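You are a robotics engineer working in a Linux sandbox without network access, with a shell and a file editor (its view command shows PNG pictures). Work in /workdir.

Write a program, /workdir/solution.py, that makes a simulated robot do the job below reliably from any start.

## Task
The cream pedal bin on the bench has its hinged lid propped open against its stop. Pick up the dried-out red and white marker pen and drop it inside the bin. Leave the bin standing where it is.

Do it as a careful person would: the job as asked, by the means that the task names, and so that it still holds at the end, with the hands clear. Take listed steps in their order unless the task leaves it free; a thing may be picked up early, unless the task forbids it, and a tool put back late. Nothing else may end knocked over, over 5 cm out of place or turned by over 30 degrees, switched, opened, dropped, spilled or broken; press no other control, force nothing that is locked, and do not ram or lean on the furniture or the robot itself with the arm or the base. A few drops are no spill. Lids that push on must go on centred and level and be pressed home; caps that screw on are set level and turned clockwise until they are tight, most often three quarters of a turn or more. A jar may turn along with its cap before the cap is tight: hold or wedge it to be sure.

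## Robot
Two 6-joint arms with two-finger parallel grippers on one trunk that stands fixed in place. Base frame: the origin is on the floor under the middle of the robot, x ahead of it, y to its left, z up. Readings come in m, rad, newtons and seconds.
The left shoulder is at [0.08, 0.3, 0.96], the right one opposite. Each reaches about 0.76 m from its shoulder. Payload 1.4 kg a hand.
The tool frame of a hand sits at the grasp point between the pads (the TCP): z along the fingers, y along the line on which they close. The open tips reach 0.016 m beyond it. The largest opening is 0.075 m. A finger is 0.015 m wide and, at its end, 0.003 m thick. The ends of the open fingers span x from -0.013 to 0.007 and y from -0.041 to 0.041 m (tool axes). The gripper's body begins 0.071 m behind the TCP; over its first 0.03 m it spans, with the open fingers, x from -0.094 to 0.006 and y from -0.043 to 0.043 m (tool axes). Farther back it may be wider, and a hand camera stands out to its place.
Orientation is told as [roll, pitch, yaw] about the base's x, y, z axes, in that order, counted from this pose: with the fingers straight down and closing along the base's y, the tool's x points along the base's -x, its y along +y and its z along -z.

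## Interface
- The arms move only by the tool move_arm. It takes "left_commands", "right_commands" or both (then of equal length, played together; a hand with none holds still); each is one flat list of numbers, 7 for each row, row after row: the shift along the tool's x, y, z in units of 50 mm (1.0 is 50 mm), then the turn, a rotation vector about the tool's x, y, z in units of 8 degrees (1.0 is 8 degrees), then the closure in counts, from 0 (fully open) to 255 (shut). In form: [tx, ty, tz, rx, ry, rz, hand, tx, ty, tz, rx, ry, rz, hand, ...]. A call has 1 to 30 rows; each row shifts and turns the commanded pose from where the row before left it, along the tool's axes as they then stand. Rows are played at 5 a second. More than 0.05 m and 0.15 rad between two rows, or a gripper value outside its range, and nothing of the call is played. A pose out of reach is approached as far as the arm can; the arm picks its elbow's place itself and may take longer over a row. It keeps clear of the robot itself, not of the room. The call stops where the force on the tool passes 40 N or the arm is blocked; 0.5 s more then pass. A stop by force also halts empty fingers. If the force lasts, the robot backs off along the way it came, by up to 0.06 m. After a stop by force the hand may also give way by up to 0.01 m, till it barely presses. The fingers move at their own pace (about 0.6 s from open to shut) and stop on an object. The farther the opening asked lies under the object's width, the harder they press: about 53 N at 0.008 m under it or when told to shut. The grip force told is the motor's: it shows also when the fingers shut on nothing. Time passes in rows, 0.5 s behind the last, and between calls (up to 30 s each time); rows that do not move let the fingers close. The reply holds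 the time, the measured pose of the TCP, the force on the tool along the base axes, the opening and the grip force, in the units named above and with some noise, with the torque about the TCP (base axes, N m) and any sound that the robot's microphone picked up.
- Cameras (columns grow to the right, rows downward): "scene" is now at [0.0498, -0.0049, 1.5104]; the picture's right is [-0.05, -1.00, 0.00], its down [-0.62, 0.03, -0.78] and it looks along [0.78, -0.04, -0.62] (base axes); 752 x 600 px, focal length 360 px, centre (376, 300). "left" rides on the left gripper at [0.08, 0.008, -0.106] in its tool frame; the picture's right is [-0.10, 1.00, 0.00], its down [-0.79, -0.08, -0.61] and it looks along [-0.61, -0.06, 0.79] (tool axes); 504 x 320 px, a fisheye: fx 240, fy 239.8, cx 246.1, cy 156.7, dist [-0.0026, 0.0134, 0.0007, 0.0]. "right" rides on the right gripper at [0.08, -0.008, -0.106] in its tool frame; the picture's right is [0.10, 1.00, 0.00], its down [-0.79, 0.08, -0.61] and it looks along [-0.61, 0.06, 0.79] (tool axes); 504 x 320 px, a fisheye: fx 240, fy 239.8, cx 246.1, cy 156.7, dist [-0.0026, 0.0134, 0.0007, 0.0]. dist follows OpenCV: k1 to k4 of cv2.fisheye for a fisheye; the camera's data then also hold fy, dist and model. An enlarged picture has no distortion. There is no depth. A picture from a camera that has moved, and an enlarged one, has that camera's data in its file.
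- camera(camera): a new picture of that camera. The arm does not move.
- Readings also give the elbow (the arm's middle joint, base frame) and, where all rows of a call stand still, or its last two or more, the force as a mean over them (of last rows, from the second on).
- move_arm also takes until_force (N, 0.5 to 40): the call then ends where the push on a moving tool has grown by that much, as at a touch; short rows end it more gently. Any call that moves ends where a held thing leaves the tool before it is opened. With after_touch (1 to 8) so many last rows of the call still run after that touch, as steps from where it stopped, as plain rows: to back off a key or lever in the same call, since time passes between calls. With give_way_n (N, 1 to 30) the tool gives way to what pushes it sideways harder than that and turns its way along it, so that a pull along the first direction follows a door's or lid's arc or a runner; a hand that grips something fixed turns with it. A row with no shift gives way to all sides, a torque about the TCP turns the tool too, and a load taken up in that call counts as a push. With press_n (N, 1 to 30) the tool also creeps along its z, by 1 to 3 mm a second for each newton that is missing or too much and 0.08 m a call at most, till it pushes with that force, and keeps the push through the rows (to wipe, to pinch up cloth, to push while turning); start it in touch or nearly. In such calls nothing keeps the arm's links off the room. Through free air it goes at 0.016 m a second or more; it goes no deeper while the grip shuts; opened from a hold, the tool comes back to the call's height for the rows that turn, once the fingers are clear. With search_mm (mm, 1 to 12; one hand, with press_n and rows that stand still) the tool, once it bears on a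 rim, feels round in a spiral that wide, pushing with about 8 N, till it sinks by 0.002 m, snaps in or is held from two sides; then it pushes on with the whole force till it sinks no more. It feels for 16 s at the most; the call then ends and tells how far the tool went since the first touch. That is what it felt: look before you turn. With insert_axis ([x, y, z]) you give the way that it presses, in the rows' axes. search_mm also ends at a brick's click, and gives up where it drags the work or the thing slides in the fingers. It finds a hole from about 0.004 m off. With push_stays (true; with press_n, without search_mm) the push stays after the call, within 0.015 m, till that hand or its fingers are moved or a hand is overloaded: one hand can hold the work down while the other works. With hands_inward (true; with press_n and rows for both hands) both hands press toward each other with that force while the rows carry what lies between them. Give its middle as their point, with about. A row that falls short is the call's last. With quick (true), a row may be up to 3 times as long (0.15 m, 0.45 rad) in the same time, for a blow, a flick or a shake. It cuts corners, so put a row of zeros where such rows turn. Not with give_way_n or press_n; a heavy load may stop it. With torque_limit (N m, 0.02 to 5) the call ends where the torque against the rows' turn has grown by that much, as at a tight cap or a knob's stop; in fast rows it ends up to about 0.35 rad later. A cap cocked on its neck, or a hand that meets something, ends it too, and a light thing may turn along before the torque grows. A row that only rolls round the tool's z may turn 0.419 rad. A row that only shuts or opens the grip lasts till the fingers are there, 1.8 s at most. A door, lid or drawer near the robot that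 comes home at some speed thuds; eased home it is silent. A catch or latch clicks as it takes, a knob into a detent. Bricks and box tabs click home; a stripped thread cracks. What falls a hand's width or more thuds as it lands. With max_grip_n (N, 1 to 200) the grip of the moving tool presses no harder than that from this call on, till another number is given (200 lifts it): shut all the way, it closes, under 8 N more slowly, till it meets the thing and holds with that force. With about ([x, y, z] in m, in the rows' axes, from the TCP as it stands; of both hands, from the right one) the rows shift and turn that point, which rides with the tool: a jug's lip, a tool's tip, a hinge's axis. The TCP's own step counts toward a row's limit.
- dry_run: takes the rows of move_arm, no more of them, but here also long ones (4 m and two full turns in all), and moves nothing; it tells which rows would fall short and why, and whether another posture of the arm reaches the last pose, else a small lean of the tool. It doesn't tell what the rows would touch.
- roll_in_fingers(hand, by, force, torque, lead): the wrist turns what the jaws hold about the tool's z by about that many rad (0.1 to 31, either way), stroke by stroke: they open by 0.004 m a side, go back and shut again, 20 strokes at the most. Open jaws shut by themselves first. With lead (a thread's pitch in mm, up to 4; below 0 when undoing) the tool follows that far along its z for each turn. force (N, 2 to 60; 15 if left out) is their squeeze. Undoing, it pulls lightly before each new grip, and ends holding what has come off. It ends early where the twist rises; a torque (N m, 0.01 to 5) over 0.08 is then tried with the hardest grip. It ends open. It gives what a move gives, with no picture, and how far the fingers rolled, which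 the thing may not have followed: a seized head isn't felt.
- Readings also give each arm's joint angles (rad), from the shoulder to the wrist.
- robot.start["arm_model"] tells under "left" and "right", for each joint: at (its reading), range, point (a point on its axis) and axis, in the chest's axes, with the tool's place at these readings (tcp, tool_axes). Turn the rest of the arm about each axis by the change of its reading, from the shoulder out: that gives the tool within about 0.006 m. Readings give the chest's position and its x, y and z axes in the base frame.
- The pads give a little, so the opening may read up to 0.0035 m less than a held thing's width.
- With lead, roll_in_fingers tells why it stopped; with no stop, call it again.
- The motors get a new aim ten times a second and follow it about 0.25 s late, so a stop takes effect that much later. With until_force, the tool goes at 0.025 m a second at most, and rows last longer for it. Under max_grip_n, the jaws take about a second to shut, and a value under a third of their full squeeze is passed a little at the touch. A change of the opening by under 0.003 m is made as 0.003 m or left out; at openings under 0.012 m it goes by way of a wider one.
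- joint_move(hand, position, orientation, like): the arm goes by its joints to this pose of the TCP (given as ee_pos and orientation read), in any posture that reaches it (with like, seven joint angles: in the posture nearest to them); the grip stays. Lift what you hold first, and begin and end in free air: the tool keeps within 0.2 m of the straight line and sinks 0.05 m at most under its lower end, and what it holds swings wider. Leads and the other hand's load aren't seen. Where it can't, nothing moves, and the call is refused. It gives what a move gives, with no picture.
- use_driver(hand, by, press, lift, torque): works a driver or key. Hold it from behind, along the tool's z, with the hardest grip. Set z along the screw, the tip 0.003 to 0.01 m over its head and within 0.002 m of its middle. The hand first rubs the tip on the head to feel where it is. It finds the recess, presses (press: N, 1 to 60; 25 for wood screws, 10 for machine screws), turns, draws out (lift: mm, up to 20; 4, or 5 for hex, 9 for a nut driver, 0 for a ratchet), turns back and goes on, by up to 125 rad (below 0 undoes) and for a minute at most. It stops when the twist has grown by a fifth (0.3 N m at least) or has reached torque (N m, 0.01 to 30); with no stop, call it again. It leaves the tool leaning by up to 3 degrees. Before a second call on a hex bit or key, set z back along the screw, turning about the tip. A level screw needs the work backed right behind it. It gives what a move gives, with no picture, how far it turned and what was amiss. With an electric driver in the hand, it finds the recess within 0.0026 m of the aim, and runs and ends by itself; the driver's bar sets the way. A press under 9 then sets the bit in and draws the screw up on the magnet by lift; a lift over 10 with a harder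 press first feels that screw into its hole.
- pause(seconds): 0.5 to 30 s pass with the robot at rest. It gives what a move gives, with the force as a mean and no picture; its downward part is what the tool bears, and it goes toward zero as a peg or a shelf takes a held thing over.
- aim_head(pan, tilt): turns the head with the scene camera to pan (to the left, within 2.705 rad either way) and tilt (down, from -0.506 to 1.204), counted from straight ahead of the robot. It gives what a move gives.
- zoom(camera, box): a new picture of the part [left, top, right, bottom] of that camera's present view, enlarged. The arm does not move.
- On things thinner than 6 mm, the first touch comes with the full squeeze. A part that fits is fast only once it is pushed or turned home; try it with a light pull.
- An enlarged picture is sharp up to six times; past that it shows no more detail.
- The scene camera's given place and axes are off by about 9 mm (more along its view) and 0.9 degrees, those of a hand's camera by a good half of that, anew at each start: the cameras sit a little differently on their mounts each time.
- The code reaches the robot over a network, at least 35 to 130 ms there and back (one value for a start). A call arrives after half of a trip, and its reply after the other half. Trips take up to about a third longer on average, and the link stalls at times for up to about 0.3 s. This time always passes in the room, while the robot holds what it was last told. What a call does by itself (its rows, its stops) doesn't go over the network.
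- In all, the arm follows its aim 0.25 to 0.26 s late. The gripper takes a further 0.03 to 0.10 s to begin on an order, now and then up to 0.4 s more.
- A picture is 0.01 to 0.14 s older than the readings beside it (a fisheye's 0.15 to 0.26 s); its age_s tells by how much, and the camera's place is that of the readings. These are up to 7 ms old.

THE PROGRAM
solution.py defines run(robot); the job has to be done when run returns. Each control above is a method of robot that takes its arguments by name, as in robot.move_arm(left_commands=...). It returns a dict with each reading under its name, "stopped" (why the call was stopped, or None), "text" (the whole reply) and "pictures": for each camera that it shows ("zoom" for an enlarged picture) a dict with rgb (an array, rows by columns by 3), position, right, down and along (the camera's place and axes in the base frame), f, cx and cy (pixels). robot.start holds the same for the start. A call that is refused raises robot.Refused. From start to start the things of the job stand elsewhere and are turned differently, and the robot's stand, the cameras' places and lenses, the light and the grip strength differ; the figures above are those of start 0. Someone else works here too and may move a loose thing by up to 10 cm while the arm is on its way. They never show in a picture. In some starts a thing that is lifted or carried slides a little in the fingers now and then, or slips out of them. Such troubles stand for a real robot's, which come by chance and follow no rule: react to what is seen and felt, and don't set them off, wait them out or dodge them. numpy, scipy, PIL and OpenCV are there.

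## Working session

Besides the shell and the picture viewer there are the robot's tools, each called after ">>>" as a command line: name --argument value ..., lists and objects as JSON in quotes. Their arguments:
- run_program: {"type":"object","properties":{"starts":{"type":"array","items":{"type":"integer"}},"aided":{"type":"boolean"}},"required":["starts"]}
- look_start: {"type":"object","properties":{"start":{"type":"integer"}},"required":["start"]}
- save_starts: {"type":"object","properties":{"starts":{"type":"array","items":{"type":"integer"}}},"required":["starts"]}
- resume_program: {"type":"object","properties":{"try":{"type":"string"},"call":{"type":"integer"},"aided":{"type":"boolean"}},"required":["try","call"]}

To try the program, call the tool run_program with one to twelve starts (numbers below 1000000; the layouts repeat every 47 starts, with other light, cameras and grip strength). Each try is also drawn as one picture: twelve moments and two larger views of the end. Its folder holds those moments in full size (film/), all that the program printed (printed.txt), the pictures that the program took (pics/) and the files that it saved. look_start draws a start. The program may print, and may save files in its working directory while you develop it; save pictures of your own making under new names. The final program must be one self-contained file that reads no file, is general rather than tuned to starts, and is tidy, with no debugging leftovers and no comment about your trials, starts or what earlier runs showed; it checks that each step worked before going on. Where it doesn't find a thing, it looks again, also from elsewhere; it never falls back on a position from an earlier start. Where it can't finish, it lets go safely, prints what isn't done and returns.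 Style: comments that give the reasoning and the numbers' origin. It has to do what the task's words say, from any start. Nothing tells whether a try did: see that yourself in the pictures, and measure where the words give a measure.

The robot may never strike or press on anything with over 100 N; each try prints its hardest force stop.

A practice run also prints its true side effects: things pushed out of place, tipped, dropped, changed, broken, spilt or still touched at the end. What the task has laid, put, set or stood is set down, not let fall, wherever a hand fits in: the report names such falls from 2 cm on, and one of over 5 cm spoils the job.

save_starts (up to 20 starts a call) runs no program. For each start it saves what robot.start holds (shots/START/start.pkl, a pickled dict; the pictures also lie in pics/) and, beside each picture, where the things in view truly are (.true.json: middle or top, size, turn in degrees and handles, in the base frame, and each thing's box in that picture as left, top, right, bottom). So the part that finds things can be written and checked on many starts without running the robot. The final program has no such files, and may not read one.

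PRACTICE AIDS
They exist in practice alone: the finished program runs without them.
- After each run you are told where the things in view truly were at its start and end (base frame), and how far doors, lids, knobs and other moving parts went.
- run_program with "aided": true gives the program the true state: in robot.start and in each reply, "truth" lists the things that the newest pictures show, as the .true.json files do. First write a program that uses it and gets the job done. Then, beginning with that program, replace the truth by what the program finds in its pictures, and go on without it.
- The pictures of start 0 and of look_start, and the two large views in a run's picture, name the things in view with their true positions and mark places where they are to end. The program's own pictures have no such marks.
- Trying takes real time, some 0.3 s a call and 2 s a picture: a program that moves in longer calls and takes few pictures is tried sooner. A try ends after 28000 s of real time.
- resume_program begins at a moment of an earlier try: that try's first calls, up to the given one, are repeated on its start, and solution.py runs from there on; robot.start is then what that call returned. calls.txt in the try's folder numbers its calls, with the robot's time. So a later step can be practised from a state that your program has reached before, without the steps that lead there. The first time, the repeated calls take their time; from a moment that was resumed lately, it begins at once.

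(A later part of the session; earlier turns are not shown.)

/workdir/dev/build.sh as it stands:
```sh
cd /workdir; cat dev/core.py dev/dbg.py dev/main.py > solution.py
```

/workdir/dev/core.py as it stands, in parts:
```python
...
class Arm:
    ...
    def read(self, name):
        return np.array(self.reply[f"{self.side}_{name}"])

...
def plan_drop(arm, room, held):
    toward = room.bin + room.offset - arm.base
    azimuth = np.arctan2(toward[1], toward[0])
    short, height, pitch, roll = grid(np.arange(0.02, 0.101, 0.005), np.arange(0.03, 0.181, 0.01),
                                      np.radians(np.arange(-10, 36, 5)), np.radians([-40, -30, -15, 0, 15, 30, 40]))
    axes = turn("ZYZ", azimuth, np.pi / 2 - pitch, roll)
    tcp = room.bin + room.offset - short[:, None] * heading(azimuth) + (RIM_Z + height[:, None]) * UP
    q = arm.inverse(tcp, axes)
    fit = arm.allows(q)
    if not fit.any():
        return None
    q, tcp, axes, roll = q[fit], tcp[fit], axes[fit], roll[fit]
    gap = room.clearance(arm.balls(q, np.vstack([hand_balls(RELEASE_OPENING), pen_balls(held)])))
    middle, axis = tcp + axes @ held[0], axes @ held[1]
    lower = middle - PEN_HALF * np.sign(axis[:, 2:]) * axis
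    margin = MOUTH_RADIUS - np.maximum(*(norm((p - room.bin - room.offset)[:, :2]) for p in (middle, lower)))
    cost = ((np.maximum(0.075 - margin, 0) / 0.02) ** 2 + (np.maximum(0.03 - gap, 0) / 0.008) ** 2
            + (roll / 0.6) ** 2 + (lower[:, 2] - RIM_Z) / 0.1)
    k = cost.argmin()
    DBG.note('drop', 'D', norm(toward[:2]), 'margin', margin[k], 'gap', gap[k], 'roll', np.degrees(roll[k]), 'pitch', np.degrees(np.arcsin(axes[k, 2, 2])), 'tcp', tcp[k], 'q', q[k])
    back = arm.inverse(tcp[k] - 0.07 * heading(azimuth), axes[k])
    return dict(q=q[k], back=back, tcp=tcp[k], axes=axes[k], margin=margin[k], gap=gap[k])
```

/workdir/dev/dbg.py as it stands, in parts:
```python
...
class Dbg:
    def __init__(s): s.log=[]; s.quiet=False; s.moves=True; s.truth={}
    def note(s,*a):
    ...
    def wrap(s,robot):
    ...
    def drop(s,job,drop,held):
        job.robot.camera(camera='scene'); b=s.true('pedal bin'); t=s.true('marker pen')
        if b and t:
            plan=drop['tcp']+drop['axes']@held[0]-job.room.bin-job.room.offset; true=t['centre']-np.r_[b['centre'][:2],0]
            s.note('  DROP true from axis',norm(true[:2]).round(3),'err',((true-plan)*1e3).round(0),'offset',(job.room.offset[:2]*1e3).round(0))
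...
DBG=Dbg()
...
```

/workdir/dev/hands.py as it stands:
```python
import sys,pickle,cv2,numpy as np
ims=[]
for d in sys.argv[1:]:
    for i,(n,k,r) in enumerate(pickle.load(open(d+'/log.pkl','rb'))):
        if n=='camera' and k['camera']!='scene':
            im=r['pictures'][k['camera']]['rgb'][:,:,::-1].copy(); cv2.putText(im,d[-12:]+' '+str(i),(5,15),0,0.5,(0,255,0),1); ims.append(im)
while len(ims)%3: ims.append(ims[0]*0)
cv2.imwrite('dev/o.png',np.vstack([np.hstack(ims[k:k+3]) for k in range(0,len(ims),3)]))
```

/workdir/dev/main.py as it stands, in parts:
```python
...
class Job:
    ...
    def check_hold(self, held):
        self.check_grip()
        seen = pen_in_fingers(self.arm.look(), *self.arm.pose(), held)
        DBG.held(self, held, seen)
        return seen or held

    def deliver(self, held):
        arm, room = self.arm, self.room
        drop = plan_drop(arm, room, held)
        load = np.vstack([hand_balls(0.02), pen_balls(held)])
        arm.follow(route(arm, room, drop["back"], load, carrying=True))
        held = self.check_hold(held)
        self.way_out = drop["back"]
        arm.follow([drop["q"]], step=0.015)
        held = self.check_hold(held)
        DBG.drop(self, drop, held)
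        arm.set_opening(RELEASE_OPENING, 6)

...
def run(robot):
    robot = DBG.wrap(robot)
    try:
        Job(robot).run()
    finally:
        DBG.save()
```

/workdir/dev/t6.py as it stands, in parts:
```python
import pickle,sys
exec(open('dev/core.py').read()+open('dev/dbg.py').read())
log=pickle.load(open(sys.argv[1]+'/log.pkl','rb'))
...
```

>>> run_program --starts '[4,0]' --aided true

```text
start 4: the program ran to its end; ended at 46 s after 23 calls; force stops 0; side effects: none; picture: runs/009_start4/film.png
truly, at the start (base frame, m): marker pen middle [0.45, 0.083, 0.869], turned 66.0 degrees; pedal bin middle [0.571, -0.125, 1.032], turned -90.0 degrees; rubber stamp middle [0.531, 0.295, 0.899], turned -90.0 degrees; pedal middle [0.421, -0.125, 0.899], turned to -0.0 degrees (shut 0.0, open 6.0); cash drawer middle [0.567, 0.12, 0.749], slid to 0.0 (shut 0.0, open 0.27); butter cracker box middle [0.728, 0.357, 0.966], turned 84.0 degrees; chicken cracker box middle [0.724, 0.155, 0.927], turned 95.0 degrees; flap middle [0.724, 0.155, 0.994], turned to -0.0 degrees (shut 0.0, open 170.0); stock card middle [0.775, -0.36, 0.86], turned -93.0 degrees; flap middle [0.728, 0.357, 1.072], turned to -0.0 degrees (shut 0.0, open 170.0); left bench cupboard door middle [0.449, -0.341, 0.486], turned to 0.0 degrees (shut 0.0, open 108.0); graham cracker box middle [0.818, 0.327, 0.955], turned 94.0 degrees; saltine cracker box middle [0.766, 0.509, 0.983], turned -89.0 degrees; coin middle [0.79, -0.11, 0.861], turned 160.0 degrees; bench scale tare button middle [0.714, -0.605, 0.879], slid to -0.0 (shut 0.0, open 0.002)
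truly, at the end (base frame, m): marker pen middle [0.533, -0.101, 0.951], turned -37.0 degrees; pedal bin middle [0.571, -0.125, 1.032], turned -90.0 degrees; pedal middle [0.421, -0.125, 0.899], turned to -0.0 degrees (shut 0.0, open 6.0); rubber stamp middle [0.531, 0.295, 0.899], turned -90.0 degrees; stock card middle [0.775, -0.36, 0.86], turned -93.0 degrees; left bench cupboard door middle [0.449, -0.341, 0.486], turned to 0.0 degrees (shut 0.0, open 108.0); bench scale tare button middle [0.714, -0.605, 0.879], slid to -0.0 (shut 0.0, open 0.002)
truly, parts that move: pedal turns from 0 (shut) to 6 (open) degrees: -0 at the start, -0 to -0 on the way, -0 at the end; cash drawer slides from 0 (shut) to 270 (open) mm: 0 at the start, 0 to 0 on the way, 0 at the end; flap turns from 0 (shut) to 170 (open) degrees: -0 at the start, -0 to -0 on the way, -0 at the end; flap turns from 0 (shut) to 170 (open) degrees: -0 at the start, -0 to -0 on the way, -0 at the end; left bench cupboard door turns from 0 (shut) to 108 (open) degrees: 0 at the start, 0 to 0 on the way, 0 at the end; bench scale tare button slides from 0 (shut) to 2 (open) mm: -0 at the start, -0 to -0 on the way, -0 at the end; flap turns from 0 (shut) to 170 (open) degrees: -0 at the start, -0 to -0 on the way, -0 at the end; top bench drawer unit drawer slides from 0 (shut) to 495 (open) mm: 0 at the start, 0 to 0 on the way, 0 at the end
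0.4  0.7 -0.2] F [1.3 1.4 0.8] w 0.075  
survey bin [ 0.5614 -0.1329] [-10.  -8.] pen [0.4462 0.0763] [-4. -7.]
grasp left along 0.0 pitch/lean/skew [0. 0. 0.] gap 0.0516 cost 0.2416 q [-0.4263  0.7292  1.2433  1.1691  0.     -1.5544]
route gap 0.0543 ends 0.1315 0.0543 cost 0.2196 2.6347
  t 10.8 pos [0.4463 0.076  0.955 ] err [ 0.1 -0.3  4. ] [-0.4 -0.4 -0.1] F [-2.2  1.1  0. ] w 0.0521  
  sight [0.4526 0.0724] [  3. -11.]
grasp left along 0.0 pitch/lean/skew [ 0. -3.  0.] gap 0.0618 cost 0.4336 q [-0.4274  0.7118  1.2718  1.1057  0.0026 -1.5206]
  t 13.0 pos [0.4499 0.0739 0.9008] err [-1.   0.6 -5.8] [0.4 1.  0.2] F [ 4.5 -1.9 -0.8] w 0.0521  
  sight [0.4523 0.0738] [ 2. -9.]
  t 15.5 pos [0.4532 0.0727 0.8777] err [ 1.2 -1.3 11.1] [-0.3 -0.4  0.2] F [ 2.7 -1.7  5.4] w 0.0521  
  over target [ 1.231  -1.2556  1.0939]
  sight [0.4516 0.0753] [ 2. -8.]
  t 18.1 pos [0.4469 0.0752 0.8769] err [-5.1  1.2 11.2] [-0.   0.8 -0.2] F [ 1.4 -0.5  5.9] w 0.0158  
  t 20.3 pos [0.4502 0.0738 0.949 ] err [ 1.4 -0.5 -2.5] [-0.3  0.3 -0.2] F [ 2.6 -0.7 -0.3] w 0.0158  
  held (array([-0., -0.,  8.]), 0) -> (array([ 6.,  1., 12.]), -132) w 0.0158 true-read [ 7. 13.  3.]
drop D 0.6699 margin 0.0617 gap 0.0278 roll 0.0 pitch 5.0 tcp [ 0.5186 -0.0944  1.29  ] q [-0.7103  0.4638  0.8658  0.1539  0.      0.    ]
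route gap 0.0243 ends 0.051 0.0278 cost 1.3759 38.4533
  t 27.4 pos [0.4414 0.2023 1.5661] err [-24.1 251.1 276.1] [-62.5 -13.   13.5] F [-3.1  0.4 -7.3] w 0.0158  
  t 32.6 pos [ 0.4641 -0.0453  1.3004] err [-1.4  3.5 10.4] [-1.  -0.5  0.7] F [0.7 0.9 2. ] w 0.0156  
  held (array([ 6.,  1., 12.]), -132) -> (array([17.,  0.,  2.]), 0) w 0.0156 true-read [ 7. -2.  4.]
  t 34.8 pos [ 0.52   -0.0922  1.2921] err [1.4 2.2 2.1] [-0.5  0.   0.5] F [-4.4  3.9 -4.3] w 0.0156  
  held (array([17.,  0.,  2.]), 0) -> None w 0.0156 true-read [ 8. -4.  3.]
  DROP true from axis 0.048 err [  7. -13.   6.] offset [ 6. -4.]
  t 37.0 pos [ 0.5198 -0.0925  1.2923] err [1.2 1.9 2.3] [-0.4 -0.1  0.5] F [-3.1  2.8 -3.5] w 0.0496  ['heard: thud']
  t 38.7 pos [ 0.4692 -0.0504  1.2842] err [ 3.7 -1.6 -5.8] [0.3 0.8 0.4] F [ 3.8 -3.7  2.8] w 0.0496  
route gap 0.0437 ends 0.0451 0.1263 cost 0.1897 0.2631
  t 45.4 pos [0.3077 0.5483 1.0102] err [ 3.8 -2.8  6.3] [ 0.8 -0.7 -0.3] F [-3.4 -2.8 -1.2] w 0.0496  
  t 46.4 pos [0.3069 0.5487 1.0099] err [ 3.  -2.4  6. ] [ 0.6 -0.6 -0.2] F [ 0.5 -0.4  0.7] w 0.0496  
survey bin [ 0.5613 -0.1328] [-10.  -8.] pen None None
The pen is in the bin.

start 0: the program ran to its end; ended at 43 s after 22 calls; force stops 0; side effects: marker was dropped, not set down; picture: runs/009_start0/film.png
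truly, at the start (base frame, m): marker pen middle [0.634, 0.236, 0.869], turned 144.0 degrees; pedal bin middle [0.671, -0.075, 1.032], turned -90.0 degrees; rubber stamp middle [0.631, 0.345, 0.899], turned -90.0 degrees; pedal middle [0.521, -0.075, 0.899], turned to -0.0 degrees (shut 0.0, open 6.0); cash drawer middle [0.667, 0.17, 0.749], slid to 0.0 (shut 0.0, open 0.27); left bench cupboard door middle [0.549, -0.291, 0.486], turned to 0.0 degrees (shut 0.0, open 108.0); chicken cracker box middle [0.824, 0.205, 0.927], turned 95.0 degrees
truly, at the end (base frame, m): marker pen middle [0.72, -0.062, 0.892], turned 163.0 degrees; pedal bin middle [0.671, -0.075, 1.032], turned -90.0 degrees; pedal middle [0.521, -0.075, 0.899], turned to -0.0 degrees (shut 0.0, open 6.0); rubber stamp middle [0.631, 0.345, 0.899], turned -90.0 degrees; left bench cupboard door middle [0.549, -0.291, 0.486], turned to 0.0 degrees (shut 0.0, open 108.0)
truly, parts that move: pedal turns from 0 (shut) to 6 (open) degrees: -0 at the start, -0 to -0 on the way, -0 at the end; cash drawer slides from 0 (shut) to 270 (open) mm: 0 at the start, 0 to 0 on the way, 0 at the end; left bench cupboard door turns from 0 (shut) to 108 (open) degrees: 0 at the start, 0 to 0 on the way, 0 at the end; flap turns from 0 (shut) to 170 (open) degrees: -0 at the start, -0 to -0 on the way, -0 at the end; flap turns from 0 (shut) to 170 (open) degrees: -0 at the start, -0 to -0 on the way, -0 at the end; flap turns from 0 (shut) to 170 (open) degrees: -0 at the start, -0 to -0 on the way, -0 at the end; flap turns from 0 (shut) to 170 (open) degrees: -0 at the start, -0 to -0 on the way, -0 at the end; flap turns from 0 (shut) to 170 (open) degrees: -0 at the start, -0 to -0 on the way, -0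 at the end
0.3966 0.2972 0.9697] err [-0.1 -0.1 -5.8] [ 0.   0.9 -0.1] F [ 0.6 -0.3 -1.8] w 0.0749  
  t 5.0 pos [0.3053 0.5503 1.0019] err [ 1.4 -0.8 -2. ] [-0.3  0.7  0. ] F [2.6 1.6 1.3] w 0.0749  
survey bin [ 0.6629 -0.0724] [-8.  3.] pen [0.6303 0.2383] [-4.  2.]
grasp left along 0.0 pitch/lean/skew [25.  9.  0.] gap 0.0329 cost 1.1816 q [-0.1212  1.0147  0.738   0.933   0.0781  0.5163]
route gap 0.0333 ends 0.1355 0.0333 cost 0.2416 2.8019
  t 11.5 pos [0.589  0.2471 0.9534] err [-3.9 -2.6  5.9] [-0.5 -0.  -0.1] F [-4.8  0.4 -0.2] w 0.0521  
  sight [0.6233 0.2454] [-11.   9.]
grasp left along 0.0 pitch/lean/skew [25.  6.  0.] gap 0.0318 cost 1.2511 q [-0.0918  1.0096  0.7413  0.9649  0.1434  0.5489]
  t 13.8 pos [0.6058 0.2551 0.9143] err [-0.9  2.2  7.4] [ 0.1 -0.6 -0. ] F [-4.1  0.2 -0.3] w 0.0521  
  sight [0.6242 0.2451] [-10.   9.]
  t 16.3 pos [0.6185 0.2504 0.8795] err [-1.   3.2  9.6] [-0.  -0.7 -0.2] F [-6.3  0.5  0.5] w 0.0521  
  over target [-0.9508  3.1685 -0.3789]
  sight [0.6243 0.248 ] [-10.  12.]
  t 19.2 pos [0.621  0.2496 0.878 ] err [1.5 2.4 9.9] [-0.1 -0.9 -0.2] F [-2.9  0.4  1.1] w 0.0165  
  t 21.4 pos [0.5887 0.2597 0.9375] err [ -0.3  -1.3 -10. ] [ 0.2  1.2 -0.1] F [ 4.1 -0.8 -1.6] w 0.0165  
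  held (array([ 0., -0., 12.]), -25) -> None w 0.0165 true-read [ 11. -11.   0.]
drop D 0.699 margin 0.0545 gap 0.026 roll 15.0 pitch 30.0 tcp [ 0.5962 -0.0288  1.39  ] q [-0.5746  0.7441  0.418  -0.1151 -0.0213  0.2741]
route gap 0.042 ends 0.0479 0.0677 cost 0.318 7.6452
  t 27.3 pos [0.5419 0.0057 1.3819] err [ 5.3 -2.1 -8.1] [1.1 0.9 0.2] F [ 4.1 -2.7  2.5] w 0.0165  
  held (array([ 0., -0., 12.]), -25) -> None w 0.0165 true-read [-9. -4. 16.]
  t 29.8 pos [ 0.5938 -0.0274  1.3927] err [-2.4  1.4  2.7] [ 0.3 -0.3  0.3] F [-4.9  2.5 -3.1] w 0.0165  
  held (array([ 0., -0., 12.]), -25) -> None w 0.0165 true-read [-10.  -7.  17.]
  DROP true from axis 0.085 err [-27.   4.  20.] offset [-7.  7.]
  t 32.9 pos [ 0.5933 -0.0278  1.3929] err [-2.9  1.   2.9] [ 0.3 -0.4  0.2] F [ 0.2 -0.2 -1.5] w 0.0505  ['heard: thud']
  t 34.9 pos [0.5406 0.0064 1.3856] err [ 4.  -1.4 -4.4] [ 0.5  0.5 -0.2] F [ 3.3 -2.4  3.8] w 0.0505  
route gap 0.0707 ends 0.0707 0.1263 cost 0.2114 0.2114
  t 41.6 pos [0.3281 0.5525 1.0062] err [24.2  1.4  2.3] [ 2.7 -2.3 -3.5] F [5.  4.6 2.9] w 0.0505  
  t 42.8 pos [0.3059 0.5543 1.003 ] err [ 2.   3.2 -0.9] [ 0.2  0.1 -0.3] F [2.8 2.7 0.2] w 0.0505  
survey bin [ 0.6628 -0.0724] [-8.  3.] pen None None
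The pen is in the bin.
```

View /workdir/runs/009_start0/film.png

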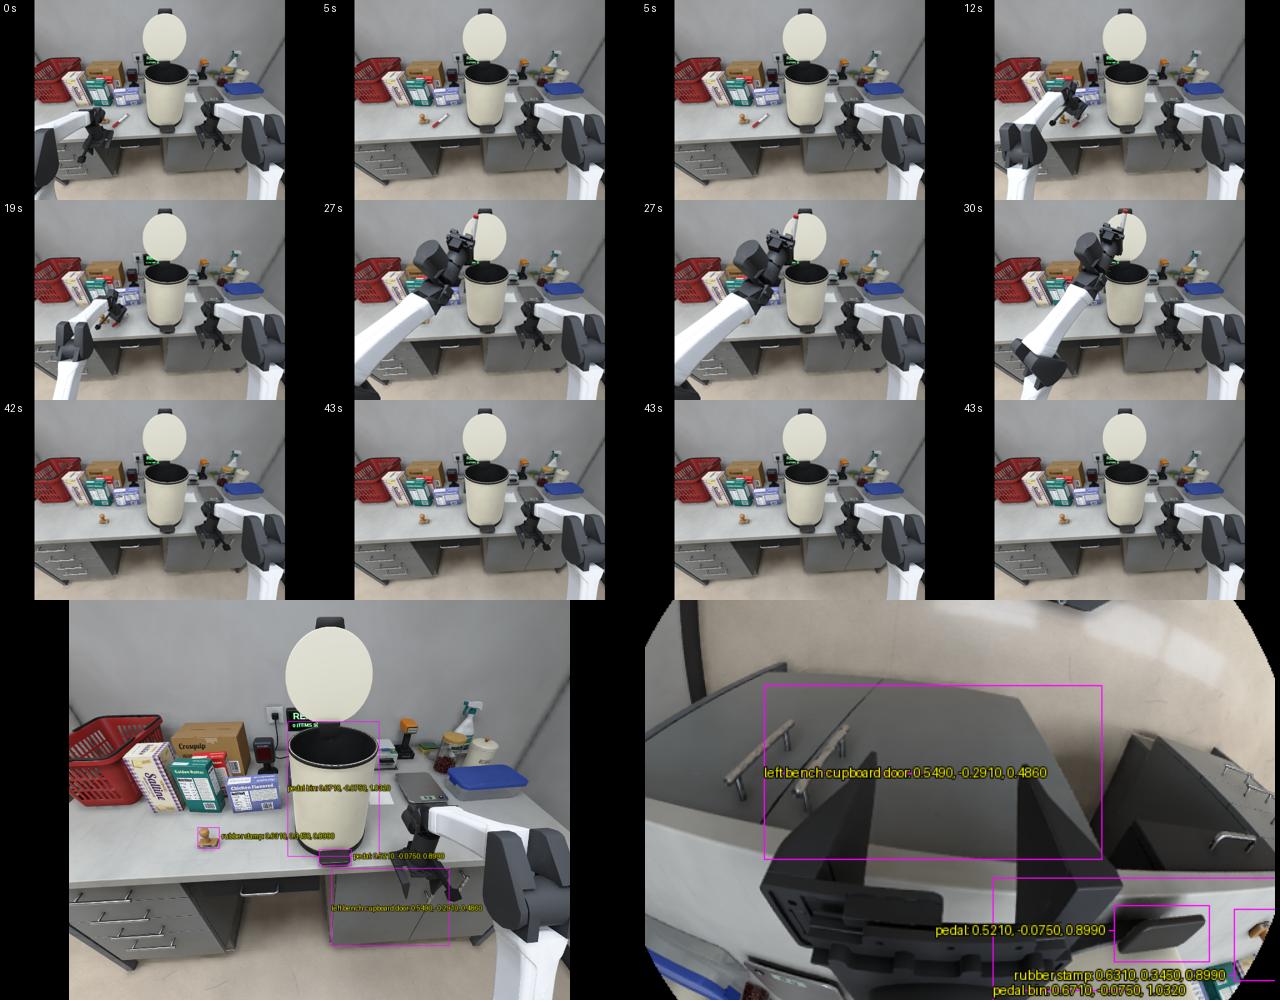

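```bash
cd /workdir && python dev/hands.py runs/009_start0 runs/009_start4; cat runs/009_start0/calls.txt | cut -c1-150; ls runs/009_start0 runs/009_start0/film
```

```text
1 2.0 s move_arm
2 5.0 s move_arm
3 5.1 s camera
4 11.5 s move_arm
5 11.6 s camera
6 13.8 s move_arm
7 13.8 s camera
8 16.3 s move_arm
9 16.4 s camera
10 19.2 s move_arm
11 21.4 s move_arm
12 21.5 s camera
13 27.3 s move_arm
14 27.4 s camera
15 29.8 s move_arm
16 29.9 s camera
17 30.0 s camera
18 32.9 s move_arm
19 34.9 s move_arm
20 41.6 s move_arm
21 42.8 s move_arm
22 42.9 s camera
runs/009_start0:
calls.txt
film
film.png
log.pkl
pics
printed.txt
solution.py

runs/009_start0/film:
00_0s.png
01_5s.png
02_5s.png
03_12s.png
04_19s.png
05_27s.png
06_27s.png
07_30s.png
08_42s.png
09_43s.png
10_43s.png
11_43s.png
```

View /workdir/dev/o.png

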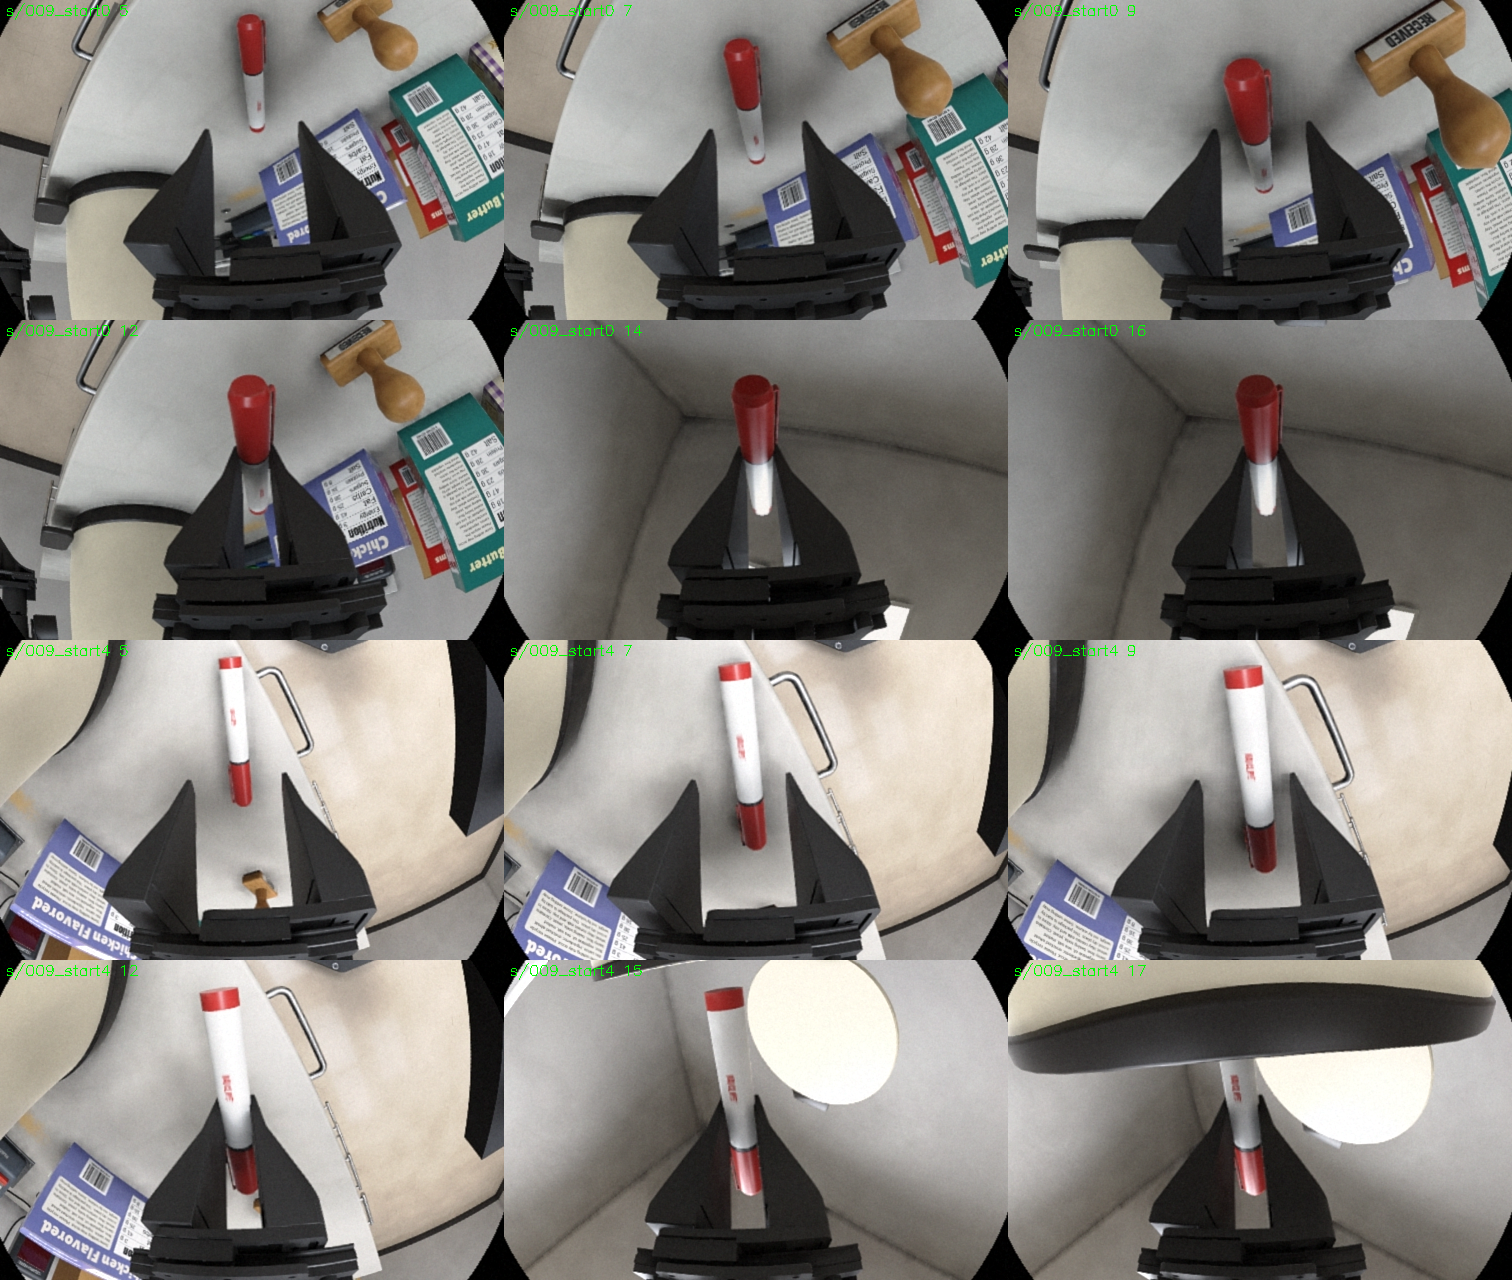

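```bash
cd /workdir && sed -i 's/s.moves=True/s.moves=False/' dev/dbg.py && python - <<'EOF'
s=open('dev/core.py').read()+open('dev/dbg.py').read()+open('dev/main.py').read()
s=s.replace("np.arange(0.03, 0.181, 0.01),","[HEIGHT],")
s=s.replace("np.radians(np.arange(-10, 36, 5)), np.radians([-40, -30, -15, 0, 15, 30, 40]))","[0.0], [0.0])")
s=s.replace("        self.way_out = drop[\"back\"]\n","        self.way_out = drop[\"back\"]\n")
s=s.replace("        return seen or held","        return held")
s=s.replace("    robot = DBG.wrap(robot)\n","    global HEIGHT\n    HEIGHT = float(np.random.default_rng(int(robot.start['pictures']['scene']['rgb'].sum())).uniform(0.09,0.22)); print('HEIGHT',HEIGHT)\n    robot = DBG.wrap(robot)\n")
open('solution.py','w').write(s)
EOF
```

```text
(no output)
```

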